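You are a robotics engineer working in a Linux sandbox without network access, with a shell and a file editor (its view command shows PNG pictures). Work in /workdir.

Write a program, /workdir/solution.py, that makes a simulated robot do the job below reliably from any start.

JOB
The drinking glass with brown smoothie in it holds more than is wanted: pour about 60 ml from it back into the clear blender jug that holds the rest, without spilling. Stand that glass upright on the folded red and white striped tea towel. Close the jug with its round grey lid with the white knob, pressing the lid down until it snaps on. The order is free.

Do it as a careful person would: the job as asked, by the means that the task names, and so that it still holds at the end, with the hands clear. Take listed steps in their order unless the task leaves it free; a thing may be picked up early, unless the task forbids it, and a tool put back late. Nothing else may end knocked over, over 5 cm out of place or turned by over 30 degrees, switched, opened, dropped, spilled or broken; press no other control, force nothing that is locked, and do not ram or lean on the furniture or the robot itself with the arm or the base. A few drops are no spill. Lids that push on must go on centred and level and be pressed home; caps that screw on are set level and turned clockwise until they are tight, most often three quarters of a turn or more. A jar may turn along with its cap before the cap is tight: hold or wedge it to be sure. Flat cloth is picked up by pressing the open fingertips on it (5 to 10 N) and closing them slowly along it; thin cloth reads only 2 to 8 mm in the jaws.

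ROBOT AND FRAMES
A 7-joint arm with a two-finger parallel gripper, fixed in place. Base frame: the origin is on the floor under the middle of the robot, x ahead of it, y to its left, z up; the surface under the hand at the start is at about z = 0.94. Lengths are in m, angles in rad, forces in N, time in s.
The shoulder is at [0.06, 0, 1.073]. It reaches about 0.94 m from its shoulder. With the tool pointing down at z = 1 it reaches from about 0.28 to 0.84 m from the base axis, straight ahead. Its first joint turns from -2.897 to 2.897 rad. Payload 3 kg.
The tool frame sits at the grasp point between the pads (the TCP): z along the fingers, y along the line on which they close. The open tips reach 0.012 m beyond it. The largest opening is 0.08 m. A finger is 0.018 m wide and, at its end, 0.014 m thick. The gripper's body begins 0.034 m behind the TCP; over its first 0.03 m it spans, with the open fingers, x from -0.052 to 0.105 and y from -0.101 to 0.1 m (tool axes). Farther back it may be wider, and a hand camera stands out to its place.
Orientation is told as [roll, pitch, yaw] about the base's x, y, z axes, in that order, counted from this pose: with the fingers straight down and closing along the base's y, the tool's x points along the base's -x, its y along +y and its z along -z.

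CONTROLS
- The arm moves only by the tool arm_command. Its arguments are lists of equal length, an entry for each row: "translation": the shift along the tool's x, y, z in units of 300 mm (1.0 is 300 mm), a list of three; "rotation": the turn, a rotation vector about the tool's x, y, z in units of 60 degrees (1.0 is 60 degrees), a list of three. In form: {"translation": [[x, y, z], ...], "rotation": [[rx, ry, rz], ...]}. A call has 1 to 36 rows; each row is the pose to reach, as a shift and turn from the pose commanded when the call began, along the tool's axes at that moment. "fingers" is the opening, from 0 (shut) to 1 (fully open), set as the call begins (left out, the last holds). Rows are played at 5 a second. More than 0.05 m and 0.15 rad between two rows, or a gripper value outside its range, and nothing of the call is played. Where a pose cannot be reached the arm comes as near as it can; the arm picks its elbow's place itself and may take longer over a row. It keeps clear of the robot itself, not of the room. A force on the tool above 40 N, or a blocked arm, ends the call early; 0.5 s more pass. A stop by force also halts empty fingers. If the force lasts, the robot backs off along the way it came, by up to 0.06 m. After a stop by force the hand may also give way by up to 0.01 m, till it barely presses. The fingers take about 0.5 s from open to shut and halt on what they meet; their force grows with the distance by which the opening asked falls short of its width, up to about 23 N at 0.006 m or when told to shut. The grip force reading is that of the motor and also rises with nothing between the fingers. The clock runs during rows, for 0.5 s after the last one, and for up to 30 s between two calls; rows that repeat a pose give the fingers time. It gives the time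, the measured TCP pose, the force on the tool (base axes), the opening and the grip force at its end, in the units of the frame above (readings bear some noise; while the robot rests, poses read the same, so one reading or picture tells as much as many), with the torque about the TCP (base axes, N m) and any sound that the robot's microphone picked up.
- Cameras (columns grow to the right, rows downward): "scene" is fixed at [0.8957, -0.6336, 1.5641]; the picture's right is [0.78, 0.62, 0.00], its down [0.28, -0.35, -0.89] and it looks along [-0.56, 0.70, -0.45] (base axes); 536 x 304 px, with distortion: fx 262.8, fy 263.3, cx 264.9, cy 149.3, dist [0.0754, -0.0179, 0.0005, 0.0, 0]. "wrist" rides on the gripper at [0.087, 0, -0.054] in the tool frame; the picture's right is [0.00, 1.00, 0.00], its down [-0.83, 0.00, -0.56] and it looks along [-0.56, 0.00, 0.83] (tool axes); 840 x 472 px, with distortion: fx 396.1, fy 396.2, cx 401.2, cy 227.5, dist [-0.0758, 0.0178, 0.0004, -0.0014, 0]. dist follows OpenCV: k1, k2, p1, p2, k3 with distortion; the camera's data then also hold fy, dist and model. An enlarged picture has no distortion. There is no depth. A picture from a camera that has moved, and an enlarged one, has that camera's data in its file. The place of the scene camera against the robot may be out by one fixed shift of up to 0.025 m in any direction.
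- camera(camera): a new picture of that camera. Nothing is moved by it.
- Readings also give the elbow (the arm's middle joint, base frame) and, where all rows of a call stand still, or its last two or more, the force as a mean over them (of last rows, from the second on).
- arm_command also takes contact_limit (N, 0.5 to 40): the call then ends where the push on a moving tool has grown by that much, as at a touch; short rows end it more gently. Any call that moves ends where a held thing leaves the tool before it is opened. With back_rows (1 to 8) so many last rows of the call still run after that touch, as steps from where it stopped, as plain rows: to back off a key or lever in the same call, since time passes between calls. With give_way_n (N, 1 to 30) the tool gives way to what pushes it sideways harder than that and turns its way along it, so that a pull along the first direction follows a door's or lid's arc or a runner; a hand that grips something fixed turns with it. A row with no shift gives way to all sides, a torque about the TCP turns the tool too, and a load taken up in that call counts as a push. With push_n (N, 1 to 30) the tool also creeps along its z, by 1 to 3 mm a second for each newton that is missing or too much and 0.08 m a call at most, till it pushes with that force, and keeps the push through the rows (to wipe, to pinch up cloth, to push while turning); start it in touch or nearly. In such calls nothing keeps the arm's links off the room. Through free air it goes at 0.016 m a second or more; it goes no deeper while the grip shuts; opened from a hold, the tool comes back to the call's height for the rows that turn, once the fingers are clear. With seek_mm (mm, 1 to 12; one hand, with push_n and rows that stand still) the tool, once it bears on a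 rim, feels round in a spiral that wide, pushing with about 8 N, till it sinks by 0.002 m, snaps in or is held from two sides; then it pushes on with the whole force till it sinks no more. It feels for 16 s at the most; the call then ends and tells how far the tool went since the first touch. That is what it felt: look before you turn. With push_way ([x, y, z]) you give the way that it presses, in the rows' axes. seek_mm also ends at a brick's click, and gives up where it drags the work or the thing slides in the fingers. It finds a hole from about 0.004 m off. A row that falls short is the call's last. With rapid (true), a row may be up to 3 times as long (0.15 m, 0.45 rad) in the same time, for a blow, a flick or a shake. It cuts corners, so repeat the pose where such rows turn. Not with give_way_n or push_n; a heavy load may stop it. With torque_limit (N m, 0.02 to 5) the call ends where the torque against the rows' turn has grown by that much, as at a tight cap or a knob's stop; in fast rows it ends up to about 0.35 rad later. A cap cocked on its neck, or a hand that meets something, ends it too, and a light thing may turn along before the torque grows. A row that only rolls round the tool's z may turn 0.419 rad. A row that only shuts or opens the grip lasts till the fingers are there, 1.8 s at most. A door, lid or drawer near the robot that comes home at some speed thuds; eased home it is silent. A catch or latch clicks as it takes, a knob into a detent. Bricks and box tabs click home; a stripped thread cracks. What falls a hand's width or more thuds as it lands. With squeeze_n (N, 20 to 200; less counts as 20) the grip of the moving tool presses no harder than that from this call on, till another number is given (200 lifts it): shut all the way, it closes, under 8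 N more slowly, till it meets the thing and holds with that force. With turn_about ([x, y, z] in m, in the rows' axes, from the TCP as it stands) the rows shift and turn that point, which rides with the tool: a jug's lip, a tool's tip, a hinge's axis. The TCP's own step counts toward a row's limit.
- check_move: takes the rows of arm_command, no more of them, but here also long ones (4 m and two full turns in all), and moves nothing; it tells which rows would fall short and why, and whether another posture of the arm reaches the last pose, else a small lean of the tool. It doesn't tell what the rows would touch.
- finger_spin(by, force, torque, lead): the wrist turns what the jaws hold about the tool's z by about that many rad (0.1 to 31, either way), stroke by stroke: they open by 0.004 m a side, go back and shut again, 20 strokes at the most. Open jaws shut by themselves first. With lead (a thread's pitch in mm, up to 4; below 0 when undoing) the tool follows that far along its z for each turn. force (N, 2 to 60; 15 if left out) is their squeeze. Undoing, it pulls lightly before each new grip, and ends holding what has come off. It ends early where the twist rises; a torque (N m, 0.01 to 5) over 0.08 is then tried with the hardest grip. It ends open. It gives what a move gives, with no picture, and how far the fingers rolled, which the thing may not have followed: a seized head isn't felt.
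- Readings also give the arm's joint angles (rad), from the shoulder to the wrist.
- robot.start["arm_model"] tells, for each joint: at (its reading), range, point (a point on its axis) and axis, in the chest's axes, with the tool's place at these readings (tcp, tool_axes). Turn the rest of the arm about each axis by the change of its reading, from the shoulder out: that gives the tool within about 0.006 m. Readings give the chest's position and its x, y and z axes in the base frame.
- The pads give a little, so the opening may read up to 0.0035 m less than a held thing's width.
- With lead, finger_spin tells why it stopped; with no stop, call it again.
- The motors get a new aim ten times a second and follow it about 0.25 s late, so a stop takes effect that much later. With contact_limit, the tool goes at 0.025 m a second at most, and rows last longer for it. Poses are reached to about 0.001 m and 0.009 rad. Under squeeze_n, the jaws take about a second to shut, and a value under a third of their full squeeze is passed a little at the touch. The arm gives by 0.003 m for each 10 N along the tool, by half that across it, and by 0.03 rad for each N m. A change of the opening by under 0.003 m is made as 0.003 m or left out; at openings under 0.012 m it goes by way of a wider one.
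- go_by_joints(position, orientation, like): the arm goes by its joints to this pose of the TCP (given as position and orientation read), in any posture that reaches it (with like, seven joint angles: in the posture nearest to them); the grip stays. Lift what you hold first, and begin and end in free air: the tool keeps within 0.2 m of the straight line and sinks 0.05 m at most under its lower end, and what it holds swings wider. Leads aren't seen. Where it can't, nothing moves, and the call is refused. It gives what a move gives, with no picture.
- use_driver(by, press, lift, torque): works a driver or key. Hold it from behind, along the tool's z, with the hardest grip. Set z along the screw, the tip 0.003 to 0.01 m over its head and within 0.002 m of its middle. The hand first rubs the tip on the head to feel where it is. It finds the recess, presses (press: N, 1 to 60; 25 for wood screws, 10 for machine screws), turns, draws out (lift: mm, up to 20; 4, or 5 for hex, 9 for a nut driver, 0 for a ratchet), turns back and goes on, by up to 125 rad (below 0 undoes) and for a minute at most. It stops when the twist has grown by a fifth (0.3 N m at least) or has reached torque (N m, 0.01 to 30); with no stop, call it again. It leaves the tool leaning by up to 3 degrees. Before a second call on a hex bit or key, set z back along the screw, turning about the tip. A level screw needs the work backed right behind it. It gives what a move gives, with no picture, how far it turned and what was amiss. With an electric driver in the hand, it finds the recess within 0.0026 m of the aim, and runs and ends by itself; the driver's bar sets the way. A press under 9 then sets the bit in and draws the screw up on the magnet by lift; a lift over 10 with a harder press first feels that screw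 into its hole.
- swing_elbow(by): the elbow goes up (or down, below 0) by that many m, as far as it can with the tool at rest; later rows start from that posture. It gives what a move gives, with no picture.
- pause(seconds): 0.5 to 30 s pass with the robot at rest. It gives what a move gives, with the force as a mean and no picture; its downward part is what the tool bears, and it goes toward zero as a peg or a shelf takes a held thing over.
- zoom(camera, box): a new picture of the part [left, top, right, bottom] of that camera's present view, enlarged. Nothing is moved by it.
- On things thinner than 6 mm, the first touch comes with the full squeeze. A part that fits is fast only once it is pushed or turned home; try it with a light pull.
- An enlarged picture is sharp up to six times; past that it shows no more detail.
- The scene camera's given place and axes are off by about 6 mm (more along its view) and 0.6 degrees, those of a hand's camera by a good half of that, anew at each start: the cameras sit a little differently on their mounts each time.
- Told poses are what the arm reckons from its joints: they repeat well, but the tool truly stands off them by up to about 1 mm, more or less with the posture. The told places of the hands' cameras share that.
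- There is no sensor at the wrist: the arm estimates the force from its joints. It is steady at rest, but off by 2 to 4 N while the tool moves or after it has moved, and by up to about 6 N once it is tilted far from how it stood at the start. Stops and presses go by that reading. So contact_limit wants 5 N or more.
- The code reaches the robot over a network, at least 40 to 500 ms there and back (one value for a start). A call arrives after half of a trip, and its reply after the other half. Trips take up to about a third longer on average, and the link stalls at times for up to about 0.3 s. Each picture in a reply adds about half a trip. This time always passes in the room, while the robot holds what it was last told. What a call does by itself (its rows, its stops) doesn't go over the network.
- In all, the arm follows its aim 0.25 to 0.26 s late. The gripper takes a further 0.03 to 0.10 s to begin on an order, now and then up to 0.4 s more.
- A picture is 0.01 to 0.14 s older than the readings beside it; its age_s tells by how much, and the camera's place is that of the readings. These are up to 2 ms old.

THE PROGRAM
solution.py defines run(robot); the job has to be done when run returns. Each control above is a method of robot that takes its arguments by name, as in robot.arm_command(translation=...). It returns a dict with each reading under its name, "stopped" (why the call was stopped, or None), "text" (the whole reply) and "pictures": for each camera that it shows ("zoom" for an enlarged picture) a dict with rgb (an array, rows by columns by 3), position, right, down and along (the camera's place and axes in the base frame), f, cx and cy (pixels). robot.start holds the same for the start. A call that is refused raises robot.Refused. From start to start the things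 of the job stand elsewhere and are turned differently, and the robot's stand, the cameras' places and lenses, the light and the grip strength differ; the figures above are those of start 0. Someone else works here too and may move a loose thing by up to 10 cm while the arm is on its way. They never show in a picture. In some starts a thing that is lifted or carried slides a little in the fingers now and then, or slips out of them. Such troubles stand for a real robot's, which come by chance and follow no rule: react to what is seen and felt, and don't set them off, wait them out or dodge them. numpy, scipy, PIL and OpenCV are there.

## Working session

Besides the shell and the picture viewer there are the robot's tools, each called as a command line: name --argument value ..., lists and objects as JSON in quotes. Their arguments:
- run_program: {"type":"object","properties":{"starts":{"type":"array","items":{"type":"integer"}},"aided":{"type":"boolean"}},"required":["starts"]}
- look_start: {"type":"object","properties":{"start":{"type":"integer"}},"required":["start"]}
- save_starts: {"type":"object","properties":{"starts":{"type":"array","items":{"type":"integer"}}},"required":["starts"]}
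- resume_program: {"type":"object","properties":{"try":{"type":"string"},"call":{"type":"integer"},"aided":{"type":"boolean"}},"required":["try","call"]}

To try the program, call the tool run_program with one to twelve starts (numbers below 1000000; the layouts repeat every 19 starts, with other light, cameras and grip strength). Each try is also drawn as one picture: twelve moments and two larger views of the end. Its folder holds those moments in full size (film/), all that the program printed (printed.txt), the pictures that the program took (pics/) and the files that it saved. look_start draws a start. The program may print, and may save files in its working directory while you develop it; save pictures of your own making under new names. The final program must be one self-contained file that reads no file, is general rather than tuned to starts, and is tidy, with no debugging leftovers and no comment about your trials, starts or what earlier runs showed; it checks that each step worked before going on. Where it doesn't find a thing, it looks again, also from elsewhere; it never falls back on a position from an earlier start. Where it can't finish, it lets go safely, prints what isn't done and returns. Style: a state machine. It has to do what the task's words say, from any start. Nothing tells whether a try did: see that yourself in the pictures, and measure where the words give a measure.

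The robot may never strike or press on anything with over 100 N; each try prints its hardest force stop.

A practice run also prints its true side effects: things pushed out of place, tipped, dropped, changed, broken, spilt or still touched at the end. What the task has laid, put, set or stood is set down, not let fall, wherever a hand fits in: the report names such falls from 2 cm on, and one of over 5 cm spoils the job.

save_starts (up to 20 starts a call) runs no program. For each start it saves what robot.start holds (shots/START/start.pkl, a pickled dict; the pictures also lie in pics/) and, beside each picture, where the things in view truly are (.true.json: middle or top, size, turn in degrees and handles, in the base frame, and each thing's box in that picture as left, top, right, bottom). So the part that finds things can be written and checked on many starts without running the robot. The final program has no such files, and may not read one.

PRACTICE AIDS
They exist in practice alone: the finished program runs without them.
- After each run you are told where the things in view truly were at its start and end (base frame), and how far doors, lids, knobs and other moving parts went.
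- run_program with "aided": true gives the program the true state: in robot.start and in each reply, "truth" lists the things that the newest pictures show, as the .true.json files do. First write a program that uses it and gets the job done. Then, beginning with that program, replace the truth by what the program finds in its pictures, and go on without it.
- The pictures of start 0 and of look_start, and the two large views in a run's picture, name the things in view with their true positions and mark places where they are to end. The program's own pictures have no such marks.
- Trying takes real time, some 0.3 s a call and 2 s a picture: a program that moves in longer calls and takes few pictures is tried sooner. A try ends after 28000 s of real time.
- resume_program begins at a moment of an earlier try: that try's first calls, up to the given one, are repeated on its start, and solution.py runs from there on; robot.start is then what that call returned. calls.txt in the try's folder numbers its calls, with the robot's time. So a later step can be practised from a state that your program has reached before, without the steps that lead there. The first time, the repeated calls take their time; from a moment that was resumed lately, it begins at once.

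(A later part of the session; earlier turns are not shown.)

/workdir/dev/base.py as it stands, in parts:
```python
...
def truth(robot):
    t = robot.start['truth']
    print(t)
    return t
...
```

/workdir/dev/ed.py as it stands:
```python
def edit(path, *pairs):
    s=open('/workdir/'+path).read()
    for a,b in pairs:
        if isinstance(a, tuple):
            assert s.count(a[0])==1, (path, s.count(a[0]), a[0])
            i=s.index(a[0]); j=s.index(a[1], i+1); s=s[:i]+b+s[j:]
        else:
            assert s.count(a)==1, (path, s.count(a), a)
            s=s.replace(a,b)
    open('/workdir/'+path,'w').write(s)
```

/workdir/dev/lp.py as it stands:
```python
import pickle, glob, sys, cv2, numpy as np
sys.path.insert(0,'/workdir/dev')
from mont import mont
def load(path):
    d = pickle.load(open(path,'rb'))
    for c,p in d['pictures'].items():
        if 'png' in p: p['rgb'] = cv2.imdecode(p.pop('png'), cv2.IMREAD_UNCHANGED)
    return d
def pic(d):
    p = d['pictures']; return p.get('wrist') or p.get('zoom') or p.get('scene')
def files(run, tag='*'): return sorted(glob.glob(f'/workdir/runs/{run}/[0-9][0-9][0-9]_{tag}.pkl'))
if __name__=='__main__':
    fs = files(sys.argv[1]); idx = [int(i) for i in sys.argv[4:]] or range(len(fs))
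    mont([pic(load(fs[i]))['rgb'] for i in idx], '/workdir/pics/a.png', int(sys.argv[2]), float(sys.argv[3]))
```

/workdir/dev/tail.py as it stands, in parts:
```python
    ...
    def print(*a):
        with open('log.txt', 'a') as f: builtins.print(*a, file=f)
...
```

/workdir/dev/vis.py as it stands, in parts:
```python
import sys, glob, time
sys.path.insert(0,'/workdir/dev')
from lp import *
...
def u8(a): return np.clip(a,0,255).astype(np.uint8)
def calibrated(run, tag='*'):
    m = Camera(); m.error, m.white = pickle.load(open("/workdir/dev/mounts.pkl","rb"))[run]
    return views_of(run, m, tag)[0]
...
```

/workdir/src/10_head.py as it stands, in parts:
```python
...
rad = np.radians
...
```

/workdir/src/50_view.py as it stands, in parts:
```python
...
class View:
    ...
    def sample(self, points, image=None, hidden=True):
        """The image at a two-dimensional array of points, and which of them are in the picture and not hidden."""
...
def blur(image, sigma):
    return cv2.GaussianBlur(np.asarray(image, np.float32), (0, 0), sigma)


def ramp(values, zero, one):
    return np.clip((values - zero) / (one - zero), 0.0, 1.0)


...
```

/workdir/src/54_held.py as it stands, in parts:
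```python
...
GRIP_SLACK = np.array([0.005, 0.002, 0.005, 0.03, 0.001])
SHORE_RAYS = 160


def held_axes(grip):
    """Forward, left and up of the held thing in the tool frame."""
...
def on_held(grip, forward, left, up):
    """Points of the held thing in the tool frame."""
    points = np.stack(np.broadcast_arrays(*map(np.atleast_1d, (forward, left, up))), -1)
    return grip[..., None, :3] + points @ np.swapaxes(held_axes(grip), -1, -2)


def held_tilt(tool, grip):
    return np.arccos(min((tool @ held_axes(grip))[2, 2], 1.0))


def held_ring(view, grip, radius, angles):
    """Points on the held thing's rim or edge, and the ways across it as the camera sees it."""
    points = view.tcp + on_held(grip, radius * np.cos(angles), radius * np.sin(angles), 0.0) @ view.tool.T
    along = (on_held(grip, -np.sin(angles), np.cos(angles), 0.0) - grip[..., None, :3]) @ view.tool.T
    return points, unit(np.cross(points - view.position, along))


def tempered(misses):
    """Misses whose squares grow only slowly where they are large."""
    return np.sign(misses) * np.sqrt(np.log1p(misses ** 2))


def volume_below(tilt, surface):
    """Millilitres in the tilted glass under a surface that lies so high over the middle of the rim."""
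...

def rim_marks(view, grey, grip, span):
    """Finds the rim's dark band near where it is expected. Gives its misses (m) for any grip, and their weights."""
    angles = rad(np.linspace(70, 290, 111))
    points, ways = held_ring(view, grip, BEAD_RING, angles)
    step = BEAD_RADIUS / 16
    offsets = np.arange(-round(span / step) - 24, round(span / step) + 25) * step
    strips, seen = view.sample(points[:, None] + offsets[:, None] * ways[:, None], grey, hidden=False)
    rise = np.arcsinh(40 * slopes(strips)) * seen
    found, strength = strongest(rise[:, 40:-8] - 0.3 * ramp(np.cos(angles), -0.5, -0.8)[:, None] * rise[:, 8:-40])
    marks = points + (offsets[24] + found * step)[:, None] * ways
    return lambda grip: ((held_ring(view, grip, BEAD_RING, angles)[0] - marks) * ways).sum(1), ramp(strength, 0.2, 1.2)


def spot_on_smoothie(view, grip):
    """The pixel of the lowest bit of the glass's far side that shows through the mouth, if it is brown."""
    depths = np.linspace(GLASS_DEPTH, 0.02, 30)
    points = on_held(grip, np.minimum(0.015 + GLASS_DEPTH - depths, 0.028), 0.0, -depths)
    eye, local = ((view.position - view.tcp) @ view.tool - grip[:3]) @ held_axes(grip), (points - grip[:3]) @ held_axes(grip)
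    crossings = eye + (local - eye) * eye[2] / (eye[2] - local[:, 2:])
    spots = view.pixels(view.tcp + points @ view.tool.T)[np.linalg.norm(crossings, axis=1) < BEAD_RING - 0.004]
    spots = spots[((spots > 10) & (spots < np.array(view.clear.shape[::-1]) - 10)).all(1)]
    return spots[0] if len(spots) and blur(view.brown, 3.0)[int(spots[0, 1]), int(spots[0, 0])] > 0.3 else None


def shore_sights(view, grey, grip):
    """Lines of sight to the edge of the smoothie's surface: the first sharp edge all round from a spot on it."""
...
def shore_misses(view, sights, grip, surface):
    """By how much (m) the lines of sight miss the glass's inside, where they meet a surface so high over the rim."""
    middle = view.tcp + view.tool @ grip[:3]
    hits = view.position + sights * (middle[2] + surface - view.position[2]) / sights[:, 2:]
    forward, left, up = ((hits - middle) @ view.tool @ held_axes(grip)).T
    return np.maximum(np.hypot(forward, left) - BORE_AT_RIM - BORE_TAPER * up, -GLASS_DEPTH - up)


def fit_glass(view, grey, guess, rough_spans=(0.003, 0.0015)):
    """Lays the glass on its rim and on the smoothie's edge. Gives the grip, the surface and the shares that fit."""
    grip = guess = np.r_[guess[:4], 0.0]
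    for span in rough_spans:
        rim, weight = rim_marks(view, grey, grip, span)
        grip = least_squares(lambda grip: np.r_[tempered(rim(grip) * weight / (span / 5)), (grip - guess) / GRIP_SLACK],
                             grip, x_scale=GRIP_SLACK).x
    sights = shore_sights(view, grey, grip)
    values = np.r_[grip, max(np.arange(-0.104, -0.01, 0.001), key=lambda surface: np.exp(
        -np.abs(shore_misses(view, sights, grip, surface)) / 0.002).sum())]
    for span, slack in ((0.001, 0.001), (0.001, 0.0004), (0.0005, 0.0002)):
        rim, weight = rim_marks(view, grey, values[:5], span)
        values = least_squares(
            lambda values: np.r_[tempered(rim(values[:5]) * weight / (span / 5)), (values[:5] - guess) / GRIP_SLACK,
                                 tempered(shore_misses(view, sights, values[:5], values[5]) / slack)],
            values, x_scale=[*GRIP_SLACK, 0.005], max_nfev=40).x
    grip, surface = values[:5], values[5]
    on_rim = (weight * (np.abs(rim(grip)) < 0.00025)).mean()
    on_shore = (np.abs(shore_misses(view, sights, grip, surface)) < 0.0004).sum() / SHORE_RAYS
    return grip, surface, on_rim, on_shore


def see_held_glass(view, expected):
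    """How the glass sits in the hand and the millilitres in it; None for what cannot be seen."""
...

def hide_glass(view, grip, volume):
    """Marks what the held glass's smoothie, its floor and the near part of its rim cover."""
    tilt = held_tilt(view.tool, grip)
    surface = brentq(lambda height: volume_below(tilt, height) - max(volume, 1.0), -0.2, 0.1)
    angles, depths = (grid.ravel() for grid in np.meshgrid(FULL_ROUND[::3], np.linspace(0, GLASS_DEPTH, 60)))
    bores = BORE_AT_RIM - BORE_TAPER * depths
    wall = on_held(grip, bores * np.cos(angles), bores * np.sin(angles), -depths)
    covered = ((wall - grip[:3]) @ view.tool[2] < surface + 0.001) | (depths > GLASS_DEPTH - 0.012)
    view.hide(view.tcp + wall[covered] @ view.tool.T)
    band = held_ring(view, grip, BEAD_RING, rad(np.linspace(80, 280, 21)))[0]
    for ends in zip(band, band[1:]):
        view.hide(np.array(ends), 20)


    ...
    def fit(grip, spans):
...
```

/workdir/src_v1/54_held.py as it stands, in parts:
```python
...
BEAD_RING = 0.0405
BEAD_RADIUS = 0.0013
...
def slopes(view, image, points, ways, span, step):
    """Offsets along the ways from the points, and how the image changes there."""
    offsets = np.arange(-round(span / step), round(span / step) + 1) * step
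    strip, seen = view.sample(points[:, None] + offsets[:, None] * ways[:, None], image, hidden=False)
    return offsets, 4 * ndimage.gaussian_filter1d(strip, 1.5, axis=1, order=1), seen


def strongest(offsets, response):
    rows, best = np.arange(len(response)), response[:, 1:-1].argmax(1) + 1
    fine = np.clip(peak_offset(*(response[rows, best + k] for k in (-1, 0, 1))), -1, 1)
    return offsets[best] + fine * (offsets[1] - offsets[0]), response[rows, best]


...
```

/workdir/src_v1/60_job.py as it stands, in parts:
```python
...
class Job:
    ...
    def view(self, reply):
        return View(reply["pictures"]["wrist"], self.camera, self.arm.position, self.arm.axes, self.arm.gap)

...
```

View /workdir/pics/a.png

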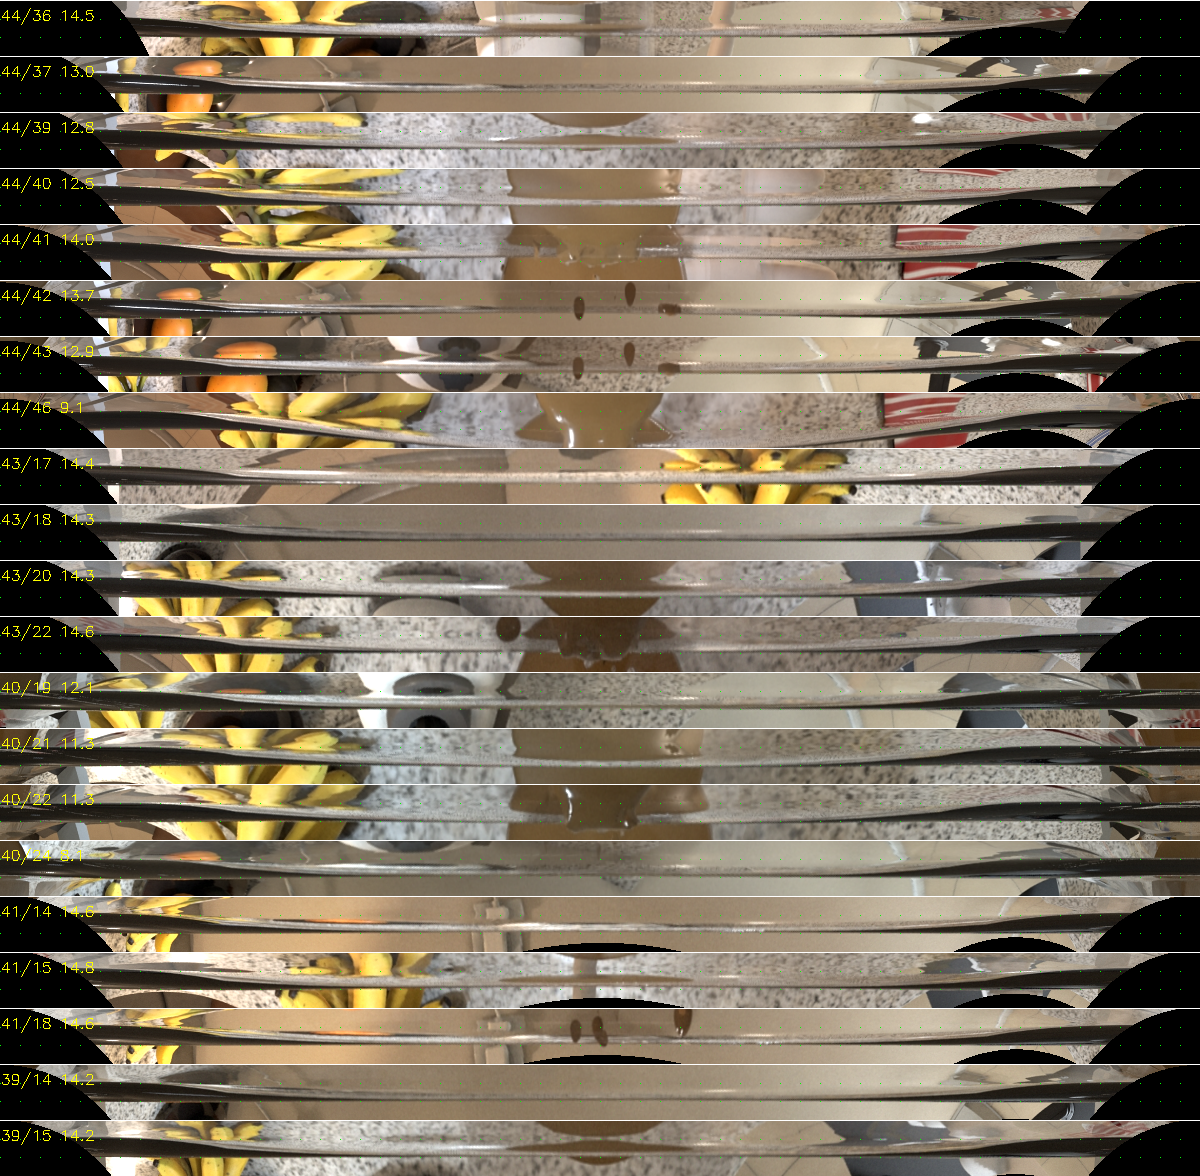

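```bash
cd /workdir && cat > dev/t25.py <<'EOF'
from vis import *
np.set_printoptions(suppress=True,linewidth=200)
verbose='-v' in sys.argv
runs=[a for a in sys.argv[1:] if a[0]!='-'] or ['014_start44','014_start43','014_start40','013_start43','012_start41','012_start39','011_start38']
allp=[];allv=[];tt=[]
for run in runs:
    g=None; rec=[]; lastgap=None
    for v in calibrated(run):
        r=load(v.file)['reading']; gap=r['finger_gap']
        if not 0.06<gap<0.0795 or v.tag=='survey': g=None; continue
        if g is None: g=np.array([0.0667,0,-0.0074,rad(14),0]) if run<'014' else np.array([0.0612,0,-0.0054,rad(14),0]); lastgap=gap
        e=g.copy(); e[:3]=on_held(g,0,0,-(gap-lastgap)/0.165)[0]; lastgap=gap
        t0=time.time(); g2,vol=see_held_glass(v,e); tt.append(time.time()-t0)
        t=v.truth.get('patterned glass'); err=np.full(3,np.nan)
        if g2 is not None:
            g=g2
            if t: err=((v.tcp+on_held(g,0,0,-0.0557)[0]@v.tool.T-t['centre'])*1000)
        tilt=np.degrees(held_tilt(v.tool,g))
        rec.append((gap,np.degrees(g[3]),vol,tilt,g2 is None))
        if verbose: print(run[-2:],v.file.split('/')[-1][:9], gap,(g[:3]*1000).round(1), np.degrees(g[3:]).round(1), 'tilt',round(tilt,1),t and t['tilt'], 'V',vol and round(vol,1), see_held_glass.q, err.round(1), round(tt[-1],2), '' if g2 is not None else 'NONE')
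    dp=[];dv=[]
    for k,grp in itertools.groupby(rec,key=lambda r:r[0]):
        p=np.array([r[1] for r in grp])
        if len(p)>2: dp+=list(p-np.median(p))
    for k,grp in itertools.groupby(rec,key=lambda r:r[3]>69):
        p=np.array([r[2] for r in grp if r[2] is not None and r[3]<50])
        if not k and len(p)>1 and np.ptp(p)<15: dv+=list(p-np.median(p))
    print(run,'n',len(rec),'none',sum(r[4] for r in rec),'novol',sum(r[2] is None and r[3]<50 for r in rec),'pitch rms %.2f max %.2f'%(np.sqrt(np.mean(np.square(dp))),np.abs(dp).max()),'vol rms %.2f max %.2f'%(np.sqrt(np.mean(np.square(dv or [0]))),np.abs(dv or [0]).max()))
    allp+=dp; allv+=dv
print('ALL pitch rms %.2f vol rms %.2f time %.2f'%(np.sqrt(np.mean(np.square(allp))),np.sqrt(np.mean(np.square(allv))),np.mean(tt)))
EOF
python3 dev/t25.py
python3 - <<'EOF'
import sys; sys.path.insert(0,'/workdir/dev')
from ed import edit
edit('src/54_held.py',
(('def rim_marks(','def spot_on_smoothie'),'''def rim_marks(view, grey, grip, span):
    """Finds the rim's dark outline near where it is expected. Gives its misses (m) for any grip, and their weights."""
    angles = np.linspace(0, 2 * np.pi, 720, endpoint=False)
    points, ways = held_ring(view, grip, BEAD_RING, angles)
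    step = BEAD_RADIUS / 16
    offsets = np.arange(-round(span / step) - 24, round(span / step) + 25) * step
    strips, seen = view.sample(points[:, None] + offsets[:, None] * ways[:, None], grey, hidden=False)
    rise = ndimage.gaussian_filter1d(np.arcsinh(60 * slopes(strips)) * seen, 5.0, axis=0, mode="wrap")
    angles, points, ways, rise = angles[::4], points[::4], ways[::4], rise[::4]
    found, strength = strongest(rise[:, 40:-8] - 0.3 * ramp(np.cos(angles), -0.5, -0.8)[:, None] * rise[:, 8:-40])
    marks = points + (offsets[24] + found * step)[:, None] * ways
    return lambda grip: ((held_ring(view, grip, BEAD_RING, angles)[0] - marks) * ways).sum(1), ramp(strength, 0.1, 1.0)


'''))
EOF
python3 dev/t25.py
```

```text
014_start44 n 21 none 0 novol 0 pitch rms 0.58 max 1.40 vol rms 1.60 max 4.57
014_start43 n 20 none 0 novol 0 pitch rms 0.87 max 2.60 vol rms 0.45 max 0.95
014_start40 n 25 none 1 novol 8 pitch rms 0.24 max 0.43 vol rms 0.74 max 1.79
013_start43 n 15 none 0 novol 3 pitch rms 0.15 max 0.26 vol rms 0.35 max 0.54
012_start41 n 10 none 0 novol 0 pitch rms 0.14 max 0.23 vol rms 0.00 max 0.00
012_start39 n 16 none 0 novol 0 pitch rms 0.40 max 1.35 vol rms 0.00 max 0.00
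014_start44 n 21 none 0 novol 0 pitch rms 0.15 max 0.49 vol rms 0.58 max 1.34
014_start43 n 20 none 0 novol 0 pitch rms 0.92 max 2.26 vol rms 0.39 max 0.86
014_start40 n 25 none 0 novol 8 pitch rms 0.70 max 1.52 vol rms 0.83 max 2.13
013_start43 n 15 none 0 novol 3 pitch rms 0.32 max 0.49 vol rms 0.32 max 0.46
012_start41 n 10 none 0 novol 0 pitch rms 0.63 max 1.42 vol rms 0.00 max 0.00
012_start39 n 16 none 0 novol 0 pitch rms 0.30 max 1.02 vol rms 0.00 max 0.00
numpy/_core/fromnumeric.py:3860: RuntimeWarning: Mean of empty slice.
  return _methods._mean(a, axis=axis, dtype=dtype,
numpy/_core/_methods.py:144: RuntimeWarning: invalid value encountered in scalar divide
  ret = ret.dtype.type(ret / rcount)
Traceback (most recent call last):
  File "/workdir/dev/t25.py", line 28, in <module>
    print(run,'n',len(rec),'none',sum(r[4] for r in rec),'novol',sum(r[2] is None and r[3]<50 for r in rec),'pitch rms %.2f max %.2f'%(np.sqrt(np.mean(np.square(dp))),np.abs(dp).max()),'vol rms %.2f max %.2f'%(np.sqrt(np.mean(np.square(dv or [0]))),np.abs(dv or [0]).max()))
                                                                                                                                                                       ~~~~~~~~~~~~~~^^
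ValueError: zero-size array to reduction operation maximum which has no identity
numpy/_core/fromnumeric.py:3860: RuntimeWarning: Mean of empty slice.
  return _methods._mean(a, axis=axis, dtype=dtype,
numpy/_core/_methods.py:144: RuntimeWarning: invalid value encountered in scalar divide
  ret = ret.dtype.type(ret / rcount)
Traceback (most recent call last):
  File "/workdir/dev/t25.py", line 28, in <module>
    print(run,'n',len(rec),'none',sum(r[4] for r in rec),'novol',sum(r[2] is None and r[3]<50 for r in rec),'pitch rms %.2f max %.2f'%(np.sqrt(np.mean(np.square(dp))),np.abs(dp).max()),'vol rms %.2f max %.2f'%(np.sqrt(np.mean(np.square(dv or [0]))),np.abs(dv or [0]).max()))
                                                                                                                                                                       ~~~~~~~~~~~~~~^^
ValueError: zero-size array to reduction operation maximum which has no identity
```

```bash
cd /workdir && sed -i "s/,'011_start38'\]/]/" dev/t25.py && python3 dev/t25.py -v 014_start43 014_start40 012_start41 2>&1 | cut -c1-170
```

```text
43 016_take_ 0.0726 [61.   1.1 -5. ] [14.3  0.1] tilt 0.3 0 V 102.1 (0.86, 0.66) [-1.1 -0.6 -0.1] 0.18 
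43 017_take_ 0.0726 [60.7  1.1 -5.1] [14.4  0. ] tilt 0.3 0 V 101.3 (0.59, 0.71) [-0.8 -0.7 -0.1] 0.15 
43 018_carry 0.0726 [60.9  0.2 -5.1] [14.3  0. ] tilt 0.1 0 V 101.5 (0.85, 0.65) [ 0.1 -0.8 -0.2] 0.17 
43 019_carry 0.0726 [60.9  0.5 -5. ] [14.3  0.1] tilt 17.9 18 V 102.3 (0.81, 0.71) [ 1.  -1.2 -0.1] 0.17 
43 020_pour. 0.0726 [60.5  0.5 -5. ] [14.5  0. ] tilt 45.0 45 V 102.4 (0.63, 0.75) [ 0.8 -1.2  0.3] 0.19 
43 021_pour. 0.0726 [60.9  0.6 -5.3] [14.6  0.1] tilt 60.2 61 V None (0.7, 0.12) [ 0.8 -0.3  0.7] 1.08 
43 022_pour. 0.0726 [60.6  0.4 -4.8] [14.6  0.1] tilt 74.2 75 V None (0.71, 0.24) [ 0.  -0.7  0.7] 1.25 
43 023_pour. 0.0718 [64.3  0.4 -5.6] [16.1 -0.1] tilt 1.4 1 V 51.1 (0.88, 0.72) [ 0.8 -1.  -0.5] 0.12 
43 024_pour. 0.0718 [64.3  0.6 -5.3] [16.2 -0.2] tilt 44.6 45 V 51.0 (0.66, 0.69) [ 0.9 -0.3  0.7] 1.12 
43 025_pour. 0.0718 [64.4  0.1 -4.7] [14.1 -0. ] tilt 70.5 69 V None (0.66, 0.35) [ 0.7 -0.6  2.5] 0.93 
43 026_pour. 0.0718 [64.2  0.4 -4.7] [13.7 -0.1] tilt 76.6 74 V 46.3 (0.54, 0.47) [ 0.6 -0.8  3.5] 1.1 
43 027_pour. 0.0718 [64.6  0.3 -5.6] [16.1 -0.1] tilt 2.3 2 V 49.0 (0.87, 0.81) [ 0.9 -0.7 -0.3] 0.17 
43 028_pour. 0.0718 [64.4  0.  -5.1] [15.9 -0.1] tilt 17.9 18 V 49.9 (0.83, 0.75) [ 0.4 -0.8 -0.7] 0.13 
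43 029_pour. 0.0718 [64.4  0.2 -4.9] [16.  -0.2] tilt 45.0 45 V 48.7 (0.65, 0.68) [ 1.3 -0.2  0.3] 1.13 
43 030_pour. 0.0718 [64.2  0.3 -4.7] [14.1 -0.1] tilt 70.8 69 V 46.2 (0.65, 0.37) [ 0.5 -1.2  2.9] 1.01 
43 031_pour. 0.0718 [64.3  0.3 -4.4] [13.8 -0.1] tilt 77.4 75 V 43.2 (0.58, 0.38) [ 0.4 -0.4  3.3] 1.31 
43 032_pour. 0.0707 [70.7  0.4 -5.4] [14.7 -0. ] tilt 2.0 2 V 45.3 (0.78, 0.74) [ 0.7 -0.9 -0.6] 0.13 
43 033_stand 0.0707 [70.4  0.7 -5.5] [14.7  0.1] tilt 21.3 21 V 45.8 (0.78, 0.61) [ 0.2 -1.5  0.5] 0.13 
43 034_stand 0.0707 [70.7  0.5 -5.7] [14.6  0. ] tilt 0.2 0 V 45.6 (0.84, 0.72) [ 0.7 -1.2 -0.7] 0.12 
43 035_stand 0.0707 [70.6  0.7 -5.6] [14.7 -0. ] tilt 0.1 0 V 45.4 (0.83, 0.62) [ 0.7 -1.3 -0.4] 0.12 
014_start43 n 20 none 0 novol 0 pitch rms 0.92 max 2.26 vol rms 0.39 max 0.86
40 016_take_ 0.0734 [61.  -0.2 -5.2] [13.6  0.1] tilt 0.4 0 V 91.6 (0.68, 0.78) [-0.6  0.5 -0.1] 1.35 
40 017_take_ 0.0725 [63.5 -0.2 -2.3] [12.5  0.1] tilt 1.6 1 V 89.5 (0.84, 0.64) [-0.3  1.  -0.1] 0.97 
40 018_carry 0.0722 [64.1  0.8 -1.4] [13.4  0.1] tilt 0.7 1 V 89.5 (0.69, 0.6) [ 0.8 -0.2  0.2] 0.15 
40 019_carry 0.0722 [64.6  0.6 -0.1] [13.  0.] tilt 18.7 20 V 88.9 (0.62, 0.61) [0.5 1.4 0.8] 0.17 
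40 020_pour. 0.0722 [65.2  1.1  0.4] [12.   0.2] tilt 46.8 47 V 87.9 (0.84, 0.69) [0.6 1.1 0.4] 0.15 
40 021_pour. 0.0722 [65.1  0.9  0.7] [10.5  0.1] tilt 63.8 63 V None (0.73, 0.1) [0.4 0.9 1.7] 1.28 
40 022_pour. 0.0722 [65.4  0.6  0.5] [11.9  0.2] tilt 72.0 72 V None (0.77, 0.1) [-0.5  2.   0.5] 1.21 
40 023_pour. 0.0718 [66.9  1.3  5.6] [7.9 0.2] tilt 3.4 3 V 65.7 (0.93, 0.55) [0.5 1.2 0.2] 0.93 
40 024_pour. 0.0718 [67.2  0.9  5.7] [8.  0.2] tilt 17.5 18 V 65.4 (0.9, 0.57) [0.7 1.2 0.9] 0.14 
40 025_stand 0.0718 [67.3  0.4  5.5] [7.7 0.3] tilt 28.3 28 V 65.4 (0.96, 0.56) [0.4 0.3 0.5] 0.97 
40 026_stand 0.0715 [68.   0.4  5. ] [7.5 0. ] tilt 5.6 8 V None (0.47, 0.35) [ 0.4 -0.5  0.6] 1.1 
40 027_stand 0.0715 [68.4  0.1  7.8] [ 5.6 -0. ] tilt 7.5 8 V None (0.79, 0.0) [0.3 0.6 0.1] 1.23 
40 031_take_ 0.0727 [61.5  0.3 -5. ] [14.   0.2] tilt 0.2 0 V 65.1 (0.84, 0.67) [-0.1  0.4  1.1] 0.13 
40 032_take_ 0.0722 [64.2  0.5 -2.1] [11.4  0.2] tilt 2.6 3 V 64.8 (0.74, 0.61) [0.8 0.1 0.9] 1.32 
40 033_carry 0.0722 [64.2  1.  -2.1] [11.4  0.2] tilt 0.3 0 V 64.8 (0.82, 0.64) [0.4 0.5 0.5] 0.14 
40 034_pour. 0.0713 [70.6  1.   3.1] [8.7 0. ] tilt 47.8 47 V 65.0 (0.74, 0.56) [0.9 1.  1.1] 1.14 
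40 035_pour. 0.0713 [70.9  0.9  2.7] [9.3 0. ] tilt 65.9 66 V None (0.74, 0.28) [0.7 1.5 0.1] 0.98 
40 036_pour. 0.0713 [71.1  0.7  2.5] [9.2 0. ] tilt 77.7 78 V None (0.82, 0.23) [0.1 2.  0.1] 0.93 
40 037_pour. 0.0706 [74.2  0.6  5.9] [5.6 0.1] tilt 3.2 3 V None (0.76, 0.0) [ 0.8 -0.2  0.3] 1.01 
40 038_pour. 0.0703 [74.2  0.7  6. ] [6.2 0. ] tilt 17.6 18 V None (0.72, 0.0) [0.7 1.3 0.9] 1.06 
40 039_pour. 0.0703 [74.4  0.7  6. ] [6.  0.1] tilt 36.2 36 V None (0.73, 0.17) [0.9 1.4 0.3] 1.2 
40 040_stand 0.0698 [77.  -0.2 10.9] [1.2 0. ] tilt 34.5 34 V None (0.89, 0.0) [0.5 0.5 0.6] 1.08 
40 041_put_g 0.0694 [74.8  2.  16.8] [-11.3   0.3] tilt 24.2 15 V None (0.9, 0.0) [ 4.3 -6.  -1. ] 0.97 
40 057_take_ 0.0734 [60.7  0.9 -6. ] [14.3  0.2] tilt 0.2 0 V 35.1 (0.85, 0.72) [0.3 0.9 1. ] 0.12 
40 058_take_ 0.0792 [27.7  0.8  6.1] [12.  -0.4] tilt 2.0 3 V None (0.69, 0.28) [0.2 1.5 0.5] 1.14 
014_start40 n 25 none 0 novol 8 pitch rms 0.70 max 1.52 vol rms 0.83 max 2.13
41 012_take_ 0.0716 [66.   0.6 -6.9] [14.6  0. ] tilt 0.5 0 V 95.9 (0.58, 0.72) [-1.6 -1.9 -0.5] 0.13 
41 013_take_ 0.0716 [66.3  0.5 -6.6] [14.  0.] tilt 0.1 0 V 98.6 (0.72, 0.72) [-1.9 -1.3 -0.1] 0.14 
41 014_pour. 0.0716 [66.  -0.2 -6.1] [13.2  0.1] tilt 0.5 0 V 101.1 (0.61, 0.53) [-0.4 -2.4 -0. ] 1.13 
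41 015_pour. 0.0716 [66.  -0.  -6.1] [14.5  0.1] tilt 43.2 44 V 98.5 (0.83, 0.64) [ 0.3 -1.   0.4] 0.12 
41 016_pour. 0.0716 [66.3  0.1 -6.4] [14.5  0. ] tilt 0.2 0 V 53.2 (0.79, 0.76) [ 0.3 -0.6  0.4] 0.95 
41 017_pour. 0.0716 [66.2  0.2 -6.1] [14.7  0.1] tilt 43.1 44 V 53.2 (0.81, 0.89) [-0.2 -1.1  0.4] 0.12 
41 018_pour. 0.0716 [66.2 -0.1 -5.9] [13.1  0.1] tilt 1.7 1 V 46.0 (0.67, 0.36) [ 0.2 -2.4 -0.2] 0.96 
41 019_stand 0.0716 [66.4  0.1 -6.9] [14.5  0.1] tilt 1.5 1 V 37.9 (0.67, 0.57) [-0.9 -1.5 -0.5] 1.27 
41 021_stand 0.0716 [66.1  0.  -6.8] [14.6  0.1] tilt 1.9 1 V 37.9 (0.62, 0.63) [-0.9 -1.5 -0.6] 0.13 
41 023_stand 0.0716 [66.1  0.4 -6.6] [14.6  0. ] tilt 3.8 3 V 37.1 (0.65, 0.64) [-0.6 -1.5 -0.2] 0.12 
012_start41 n 10 none 0 novol 0 pitch rms 0.63 max 1.42 vol rms 0.00 max 0.00
ALL pitch rms 0.80 vol rms 0.63 time 0.67
```

```bash
cd /workdir && cat > dev/t24.py <<'EOF'
from vis import *
rows=[]
G=lambda x,y,z,p:np.array([x/1e3,y/1e3,z/1e3,rad(p),0])
for run,idx,g in (('014_start43',(24,26,27,31),G(64.3,.4,-5.5,16.1)),('012_start41',(14,16,18),G(66.3,0.1,-6.4,14.5)),('014_start40',(18,19,20,21),G(65.2,1,0.4,11.8))):
    vs={int(v.file.split('/')[-1][:3]):v for v in calibrated(run)}
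    for i in idx:
        v=vs[i]; g2,vol=see_held_glass(v,g)
        for gg in (g,g2):
            ang=rad(np.linspace(-180,180,1200)); p,w=held_ring(v,gg,BEAD_RING,ang)
            off=np.linspace(-0.001,0.003,56)
            s,seen=v.sample(p[None]+off[:,None,None]*w[None],hidden=False)
            s=u8(s*seen[...,None]*1.3); s[32,::10]=(0,255,0); s[0]=255
            cv2.putText(s,f'{run[-2:]}/{i} {np.degrees(gg[3]):.1f}',(0,20),0,0.5,(255,255,0)); rows.append(s)
cv2.imwrite('/workdir/pics/a.png',np.vstack(rows)[...,::-1])
EOF
python3 dev/t24.py
```

```text
(no output)
```

View /workdir/pics/a.png

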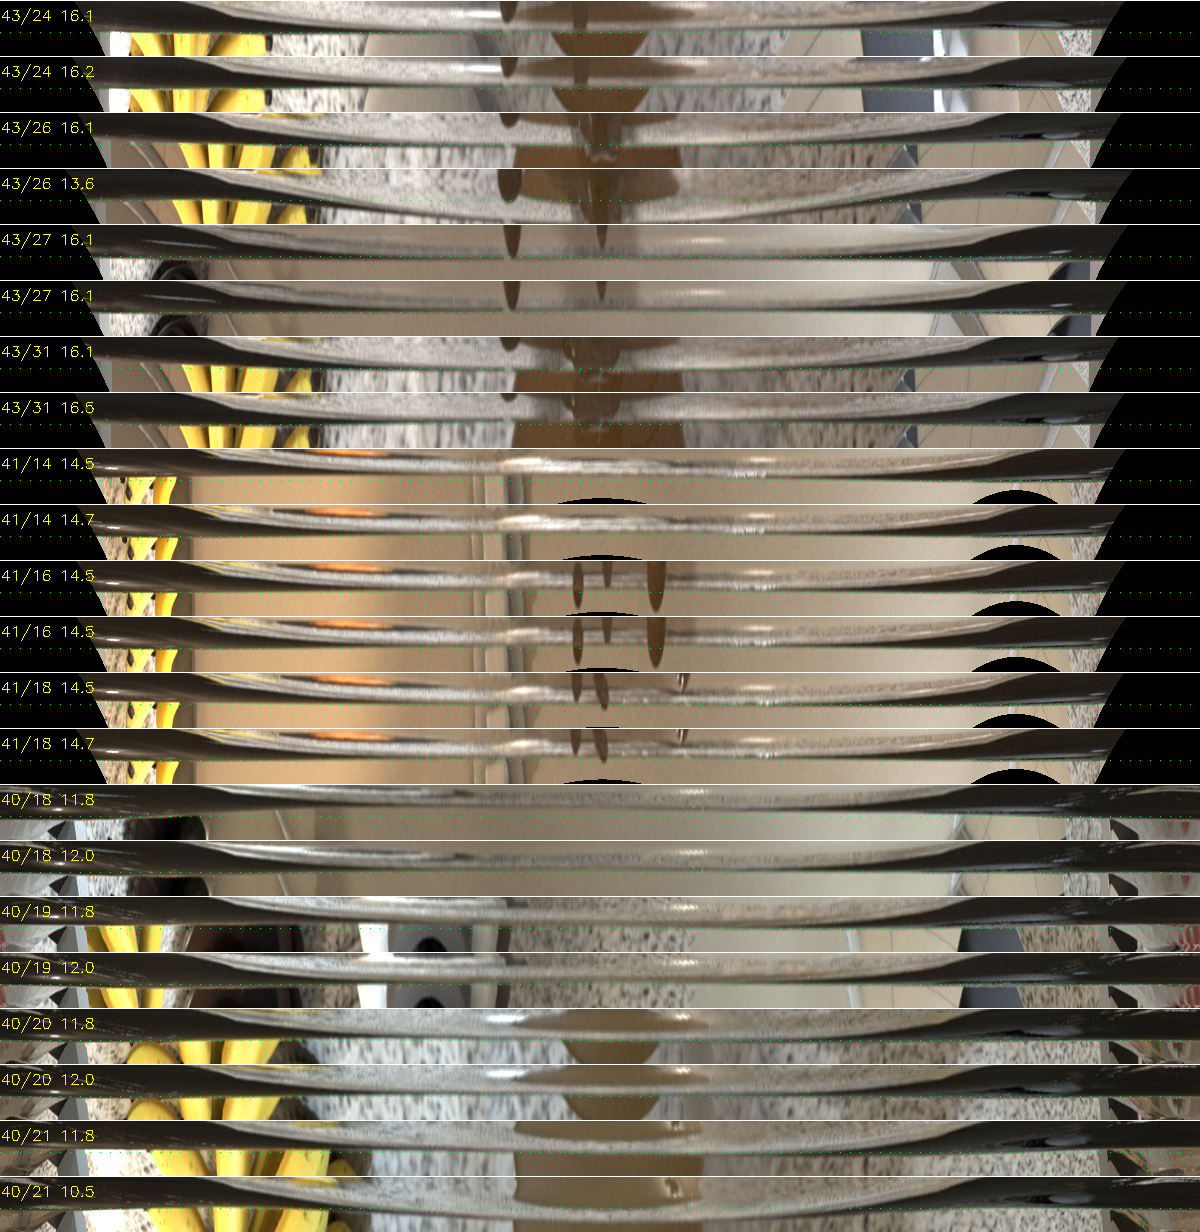

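```bash
cd /workdir && python3 - <<'EOF'
import sys; sys.path.insert(0,'/workdir/dev')
from ed import edit
edit('src/54_held.py',
('SHORE_RAYS = 160\n','''SHORE_RAYS = 160
RIM_STEP = BEAD_RADIUS / 16
RIM_ANGLES = np.linspace(0, 2 * np.pi, 720, endpoint=False)
'''),
(('def rim_marks(','def spot_on_smoothie'),'''def rim_response(view, grey, grip, span):
    """How much the picture looks like the rim's dark outline, at points round the rim and steps across it.

    Also gives a function that tells by how much (m) another grip moves the rim across at these points.
    """
    points, ways = held_ring(view, grip, BEAD_RING, RIM_ANGLES)
    offsets = np.arange(-round(span / RIM_STEP) - 24, round(span / RIM_STEP) + 25) * RIM_STEP
    strips, seen = view.sample(points[:, None] + offsets[:, None] * ways[:, None], grey, hidden=False)
    rise = ndimage.gaussian_filter1d(np.arcsinh(60 * slopes(strips)) * seen, 5.0, axis=0, mode="wrap")
    used = np.flatnonzero(seen[::4, len(offsets) // 2 + 16]) * 4
    angles, points, ways, rise = RIM_ANGLES[used], points[used], ways[used], rise[used]
    near, far = ramp(np.cos(angles), -0.5, -0.8)[:, None], ramp(np.cos(angles), -0.2, 0.3)[:, None]
    response = rise[:, 40:-8] - 0.3 * near * rise[:, 8:-40] - 0.6 * far * rise[:, 35:-13]
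    return response, lambda other: ((held_ring(view, other, BEAD_RING, angles)[0] - points) * ways).sum(1)


def align_rim(view, grey, grip, steps):
    """Tries all small changes of a grip, in ever finer steps, for the best lie on the rim. Gives the grip and its score."""
    trials = np.array(list(itertools.product(range(-4, 5), repeat=4)))
    for step in steps:
        response, moved = rim_response(view, grey, grip, 10 * step)
        if len(response) < 40:
            return grip, 0.0
        response = ndimage.maximum_filter1d(np.tanh(response), max(int(1.5 * step / RIM_STEP), 1), axis=1)
        levers = np.column_stack([moved(grip + nudge) for nudge in 1e-4 * np.eye(5)[:4]]) / 1e-4
        changes = step * np.linalg.solve(np.linalg.qr(levers / np.sqrt(len(levers)))[1], trials.T).T
        columns = np.clip(np.rint(changes @ levers.T / RIM_STEP).astype(int) + response.shape[1] // 2, 0, response.shape[1] - 1)
        scores = response[np.arange(len(response)), columns].mean(1)
        grip = grip + np.r_[changes[scores.argmax()], 0.0]
    return grip, float(scores.max())


def rim_misses(view, grey, grip):
    """A function that gives the weighted misses between any grip and the rim's outline, which is close to this one."""
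    response, moved = rim_response(view, grey, grip, 0.0004)
    found, strength = strongest(response)
    return lambda other: (moved(other) - (found - response.shape[1] // 2) * RIM_STEP) * ramp(strength, 0.1, 1.0)


'''),
(('def fit_glass(','def hide_glass'),'''def fit_smoothie(view, grey, rough):
    """Lays the glass on both its rim and the smoothie's edge. Gives the grip and the millilitres, or None."""
    sights, rim = shore_sights(view, grey, rough), rim_misses(view, grey, rough)
    values = np.r_[rough, max(np.arange(-0.104, -0.01, 0.001), key=lambda surface: np.exp(
        -np.abs(shore_misses(view, sights, rough, surface)) / 0.002).sum())]
    for slack in (0.001, 0.0004, 0.0002):
        values = least_squares(
            lambda values: np.r_[tempered(rim(values[:5]) / 0.00015), (values[:5] - rough) / GRIP_SLACK,
                                 tempered(shore_misses(view, sights, values[:5], values[5]) / slack)],
            values, x_scale=[*GRIP_SLACK, 0.005], max_nfev=40).x
    grip, surface = values[:5], values[5]
    share = (np.abs(shore_misses(view, sights, grip, surface)) < 0.0004).sum() / SHORE_RAYS
    see_held_glass.q += (round(float(share), 2), round(float(np.degrees(rough[3])), 1))  #D
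    return (grip, volume_below(held_tilt(view.tool, grip), surface)) if share > 0.35 else None


def see_held_glass(view, expected):
    """How the glass sits in the hand and the millilitres in it; None for what cannot be seen."""
    grey, expected = blur(view.grey, 0.7), np.r_[expected[:4], 0.0]
    fits = [align_rim(view, grey, expected, (0.0002, 0.00006))]
    if fits[0][1] < 0.7:
        shifts = np.array(list(itertools.product(np.arange(-8, 9), (-1, 0, 1), np.arange(-6, 7)))) * 0.002
        middles = on_held(expected, *shifts.T)
        grips = np.vstack([np.column_stack([middles, np.tile(expected[3:] + [pitch, 0], (len(middles), 1))])
                           for pitch in rad(np.arange(-15, 16, 3))])
        points, ways = held_ring(view, grips, BEAD_RING, rad(np.linspace(80, 280, 24)))
        inside, band, outside = (view.sample(points + side * 2 * BEAD_RADIUS * ways, grey)[0] for side in (-1, 0, 1))
        contrast = np.tanh(np.minimum(inside, outside) - band).mean(1)
        fits += [align_rim(view, grey, grip, (0.0006, 0.0002, 0.0002, 0.00006))
                 for grip in (expected, *grips[np.argsort(-contrast)[:3]])]
    grip, score = max(fits, key=lambda fit: fit[1])
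    see_held_glass.q = (round(score, 2), round(fits[0][1], 2))  #D
    if score < 0.35:
        return None, None
    at_rest = held_tilt(view.tool, grip) < rad(50)
    return (fit_smoothie(view, grey, grip) if at_rest else None) or (grip, None)


'''))
EOF
python3 dev/t25.py -v 014_start43 014_start40 012_start41 2>&1 | cut -c1-170;  python3 dev/t25.py 014_start44 013_start43 012_start39
```

```text
43 016_take_ 0.0726 [60.9  1.1 -5. ] [14.4  0.1] tilt 0.4 0 V 102.1 (0.99, 0.99, 0.67, 14.0) [-1.1 -0.6 -0.2] 0.18 
43 017_take_ 0.0726 [60.7  1.1 -5.2] [14.5  0. ] tilt 0.4 0 V 100.9 (0.9, 0.9, 0.71, 14.4) [-0.7 -0.7 -0.1] 0.14 
43 018_carry 0.0726 [60.9  0.2 -5.2] [14.4  0. ] tilt 0.1 0 V 101.7 (0.99, 0.99, 0.66, 14.1) [ 0.1 -0.9 -0.3] 0.13 
43 019_carry 0.0726 [60.8  0.5 -5. ] [14.3  0.1] tilt 17.9 18 V 102.5 (0.99, 0.99, 0.73, 14.4) [ 1.  -1.2 -0.1] 0.14 
43 020_pour. 0.0726 [60.4  0.5 -5.2] [14.8 -0. ] tilt 44.8 45 V 102.8 (0.9, 0.9, 0.84, 15.6) [ 0.8 -1.2  0.2] 0.17 
43 021_pour. 0.0726 [60.5  0.4 -5.5] [15.6  0. ] tilt 59.2 61 V None (0.93, 0.93) [ 0.7 -0.3  0. ] 0.04 
43 022_pour. 0.0726 [60.3  0.3 -5.2] [15.6  0. ] tilt 73.2 75 V None (0.85, 0.85) [ 0.1 -0.7  0.2] 0.05 
43 023_pour. 0.0718 [64.3  0.4 -5.6] [16.1 -0.1] tilt 1.4 1 V 51.3 (0.98, 0.98, 0.72, 15.9) [ 0.8 -1.1 -0.5] 0.16 
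43 024_pour. 0.0718 [64.2  0.6 -5.5] [16.5 -0.2] tilt 44.3 45 V 51.2 (0.88, 0.88, 0.6, 17.4) [ 0.9 -0.3  0.6] 0.17 
43 025_pour. 0.0718 [64.2  0.1 -5.3] [17.4  0. ] tilt 67.3 69 V None (0.93, 0.93) [0.3 0.2 0.1] 0.04 
43 026_pour. 0.0718 [64.1  0.4 -5.5] [17.4  0. ] tilt 72.8 74 V None (0.92, 0.92) [ 0.2 -0.   0.8] 0.04 
43 027_pour. 0.0718 [64.6  0.3 -5.7] [16.1 -0.1] tilt 2.4 2 V 49.2 (0.98, 0.98, 0.8, 16.1) [ 0.9 -0.7 -0.3] 0.14 
43 028_pour. 0.0718 [64.6  0.1 -4.4] [15.4 -0. ] tilt 18.4 18 V 49.7 (0.99, 0.99, 0.76, 15.4) [ 0.3 -0.6 -0.8] 0.13 
43 029_pour. 0.0718 [64.3  0.3 -5. ] [16.4 -0.1] tilt 44.7 45 V 49.4 (0.89, 0.89, 0.57, 16.6) [ 1.3 -0.   0.1] 0.18 
43 030_pour. 0.0718 [64.2  0.3 -5.3] [17.1  0. ] tilt 67.8 69 V None (0.94, 0.94) [ 0.1 -0.3  0.7] 0.04 
43 031_pour. 0.0718 [64.3  0.3 -4.9] [17.1  0. ] tilt 74.1 75 V None (0.89, 0.89) [0.  0.3 0.6] 0.04 
43 032_pour. 0.0707 [70.7  0.4 -5.4] [14.7 -0. ] tilt 2.0 2 V 45.5 (0.99, 0.99, 0.74, 15.3) [ 0.7 -0.9 -0.6] 0.14 
43 033_stand 0.0707 [70.7  0.4 -4.6] [14.  -0.1] tilt 21.9 21 V 45.0 (0.93, 0.93, 0.68, 14.4) [ 0.1 -1.1  0.3] 0.17 
43 034_stand 0.0707 [70.7  0.5 -5.7] [14.7  0. ] tilt 0.1 0 V 45.6 (0.99, 0.99, 0.73, 14.3) [ 0.6 -1.2 -0.7] 0.12 
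43 035_stand 0.0707 [70.5  0.7 -5.7] [14.7  0. ] tilt 0.1 0 V 45.3 (0.98, 0.98, 0.62, 14.7) [ 0.6 -1.3 -0.5] 0.13 
014_start43 n 20 none 0 novol 0 pitch rms 0.58 max 1.09 vol rms 0.42 max 1.17
40 016_take_ 0.0734 [61.4 -0.2 -5.4] [14.2  0.2] tilt 0.2 0 V 87.7 (0.93, 0.93, 0.79, 15.2) [-0.1  0.5  0.4] 0.23 
40 017_take_ 0.0725 [63.  -0.1  0.5] [12.9  0. ] tilt 1.2 1 V None (0.93, 0.2, 0.32, 12.9) [ 2.7  1.2 -1.3] 0.6 
40 018_carry 0.0722 [64.6  0.9  0.5] [12.   0.2] tilt 0.7 1 V 88.4 (0.97, 0.97, 0.61, 12.0) [0.6 0.4 0.3] 0.18 
40 019_carry 0.0722 [64.9  0.8  0.9] [12.   0.2] tilt 19.6 20 V 88.4 (0.93, 0.93, 0.61, 12.2) [0.5 1.6 0.8] 0.15 
40 020_pour. 0.0722 [65.2  1.   0.5] [12.2  0.1] tilt 46.7 47 V 87.9 (0.88, 0.88, 0.69, 12.3) [0.5 1.2 0.3] 0.15 
40 021_pour. 0.0722 [65.2  0.4  1.1] [12.4  0. ] tilt 61.9 63 V None (0.89, 0.89) [-0.4  1.7 -0.3] 0.05 
40 022_pour. 0.0722 [65.3  0.6  0.7] [12.4  0. ] tilt 71.6 72 V None (0.83, 0.83) [-0.4  2.  -0. ] 0.05 
40 023_pour. 0.0718 [66.9  1.2  5.6] [7.9 0.2] tilt 3.4 3 V 65.6 (0.88, 0.25, 0.55, 8.0) [0.5 1.2 0.2] 0.58 
40 024_pour. 0.0718 [67.1  0.9  5.7] [8.  0.1] tilt 17.5 18 V 65.4 (0.97, 0.97, 0.55, 8.1) [0.7 1.2 0.8] 0.23 
40 025_stand 0.0718 [67.3  0.3  5.5] [7.5 0.2] tilt 28.5 28 V 65.9 (0.97, 0.97, 0.56, 7.5) [0.3 0.2 0.6] 0.21 
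40 026_stand 0.0715 [68.4  0.2  8.1] [5.8 0. ] tilt 7.3 8 V None (0.84, 0.54, 0.0, 5.8) [1.2 0.8 0.5] 0.63 
40 027_stand 0.0715 [68.4  0.2  8. ] [5.8 0. ] tilt 7.3 8 V None (0.8, 0.8, 0.0, 5.8) [0.5 0.8 0.1] 0.13 
40 031_take_ 0.0727 [61.4  0.2 -5.1] [14.2  0.1] tilt 0.3 0 V 65.1 (0.94, 0.94, 0.68, 14.0) [-0.1  0.4  1. ] 0.15 
40 032_take_ 0.0722 [64.2  0.5 -2.1] [11.4  0.2] tilt 2.6 3 V 64.7 (0.77, 0.49, 0.61, 11.3) [0.9 0.1 0.9] 0.58 
40 033_carry 0.0722 [64.2  1.  -2.1] [11.5  0.2] tilt 0.3 0 V 64.6 (0.9, 0.9, 0.64, 11.4) [0.4 0.5 0.4] 0.14 
40 034_pour. 0.0713 [70.7  1.   3.1] [9.4 0. ] tilt 47.1 47 V 64.6 (0.81, 0.42, 0.51, 9.4) [0.8 1.5 0.6] 0.54 
40 035_pour. 0.0713 [70.9  0.8  2.9] [9.6 0. ] tilt 65.6 66 V None (0.87, 0.87) [ 0.6  1.7 -0.4] 0.04 
40 036_pour. 0.0713 [71.1  0.7  2.5] [9. 0.] tilt 77.9 78 V None (0.81, 0.81) [0.  1.9 0.2] 0.05 
40 037_pour. 0.0706 [74.3  0.5  5.7] [5.3 0. ] tilt 3.6 3 V None (0.78, 0.29, 0.0, 5.3) [ 0.9 -0.7  0.4] 0.63 
40 038_pour. 0.0703 [74.3  0.8  6. ] [6.4 0. ] tilt 17.5 18 V None (0.83, 0.57, 0.0, 6.4) [0.8 1.5 0.9] 0.56 
40 039_pour. 0.0703 [74.3  0.3  6. ] [5.9 0. ] tilt 36.3 36 V None (0.74, 0.74, 0.17, 5.9) [0.7 1.3 0.3] 0.16 
40 040_stand 0.0698 [77.  -0.3 10.8] [1.2 0. ] tilt 34.6 34 V None (0.93, 0.3, 0.0, 1.2) [0.4 0.5 0.7] 0.55 
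40 041_put_g 0.0694 [73.8  5.8 21. ] [-11.1   0. ] tilt 24.0 15 V None (0.85, 0.34, 0.0, -11.1) [ 6.2 -0.6 -3. ] 0.52 
40 057_take_ 0.0734 [60.6  0.9 -6.1] [14.3  0.2] tilt 0.3 0 V 35.2 (0.99, 0.99, 0.73, 14.8) [0.3 0.9 1. ] 0.14 
40 058_take_ 0.0792 [27.8  0.9  6.4] [11.4  0. ] tilt 2.5 3 V None (0.92, 0.92, 0.27, 11.4) [-0.1  1.1  0.6] 0.2 
014_start40 n 25 none 0 novol 9 pitch rms 0.23 max 0.43 vol rms 0.44 max 0.86
41 012_take_ 0.0716 [65.9  0.6 -7.1] [14.9 -0. ] tilt 0.8 0 V 94.8 (0.92, 0.92, 0.76, 15.2) [-1.4 -1.9 -0.5] 0.17 
41 013_take_ 0.0716 [66.5  0.5 -6.9] [15.1 -0.1] tilt 1.2 0 V 94.1 (0.89, 0.89, 0.73, 15.3) [-1.1 -1.2  0.2] 0.15 
41 014_pour. 0.0716 [66.4 -0.3 -5.3] [14. -0.] tilt 0.3 0 V 94.3 (0.96, 0.96, 0.79, 14.2) [-0.6 -0.8  0.2] 0.14 
41 015_pour. 0.0716 [65.9 -0.1 -6.1] [14.6  0.1] tilt 43.1 44 V 98.9 (0.98, 0.98, 0.81, 14.7) [ 0.3 -0.9  0.4] 0.14 
41 016_pour. 0.0716 [66.6 -0.1 -5.4] [13.9 -0. ] tilt 0.6 0 V 52.6 (0.95, 0.95, 0.77, 14.0) [ 0.2 -0.2  0.4] 0.13 
41 017_pour. 0.0716 [66.3  0.1 -5.6] [14.3  0. ] tilt 43.5 44 V 53.3 (0.95, 0.95, 0.83, 13.9) [-0.3 -1.   0.2] 0.15 
41 018_pour. 0.0716 [66.7 -0.2 -5.2] [14.1 -0.1] tilt 0.8 1 V 37.6 (0.96, 0.96, 0.69, 14.3) [ 0.  -0.7  0. ] 0.14 
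41 019_stand 0.0716 [66.4  0.2 -6.9] [14.5  0.1] tilt 1.5 1 V 37.9 (0.84, 0.84, 0.57, 13.7) [-0.8 -1.6 -0.5] 0.14 
41 021_stand 0.0716 [66.1  0.1 -6.9] [14.6  0.1] tilt 1.9 1 V 37.7 (0.86, 0.86, 0.64, 14.1) [-0.8 -1.5 -0.6] 0.14 
41 023_stand 0.0716 [66.   0.4 -6.6] [14.7  0. ] tilt 3.9 3 V 37.0 (0.89, 0.89, 0.68, 14.2) [-0.6 -1.4 -0.3] 0.13 
012_start41 n 10 none 0 novol 0 pitch rms 0.38 max 0.63 vol rms 0.00 max 0.00
ALL pitch rms 0.47 vol rms 0.43 time 0.20
014_start44 n 21 none 0 novol 0 pitch rms 0.34 max 0.83 vol rms 0.84 max 1.78
013_start43 n 15 none 0 novol 3 pitch rms 0.37 max 0.52 vol rms 0.62 max 1.61
012_start39 n 16 none 0 novol 0 pitch rms 0.37 max 0.70 vol rms 0.00 max 0.00
ALL pitch rms 0.36 vol rms 0.78 time 0.20
```

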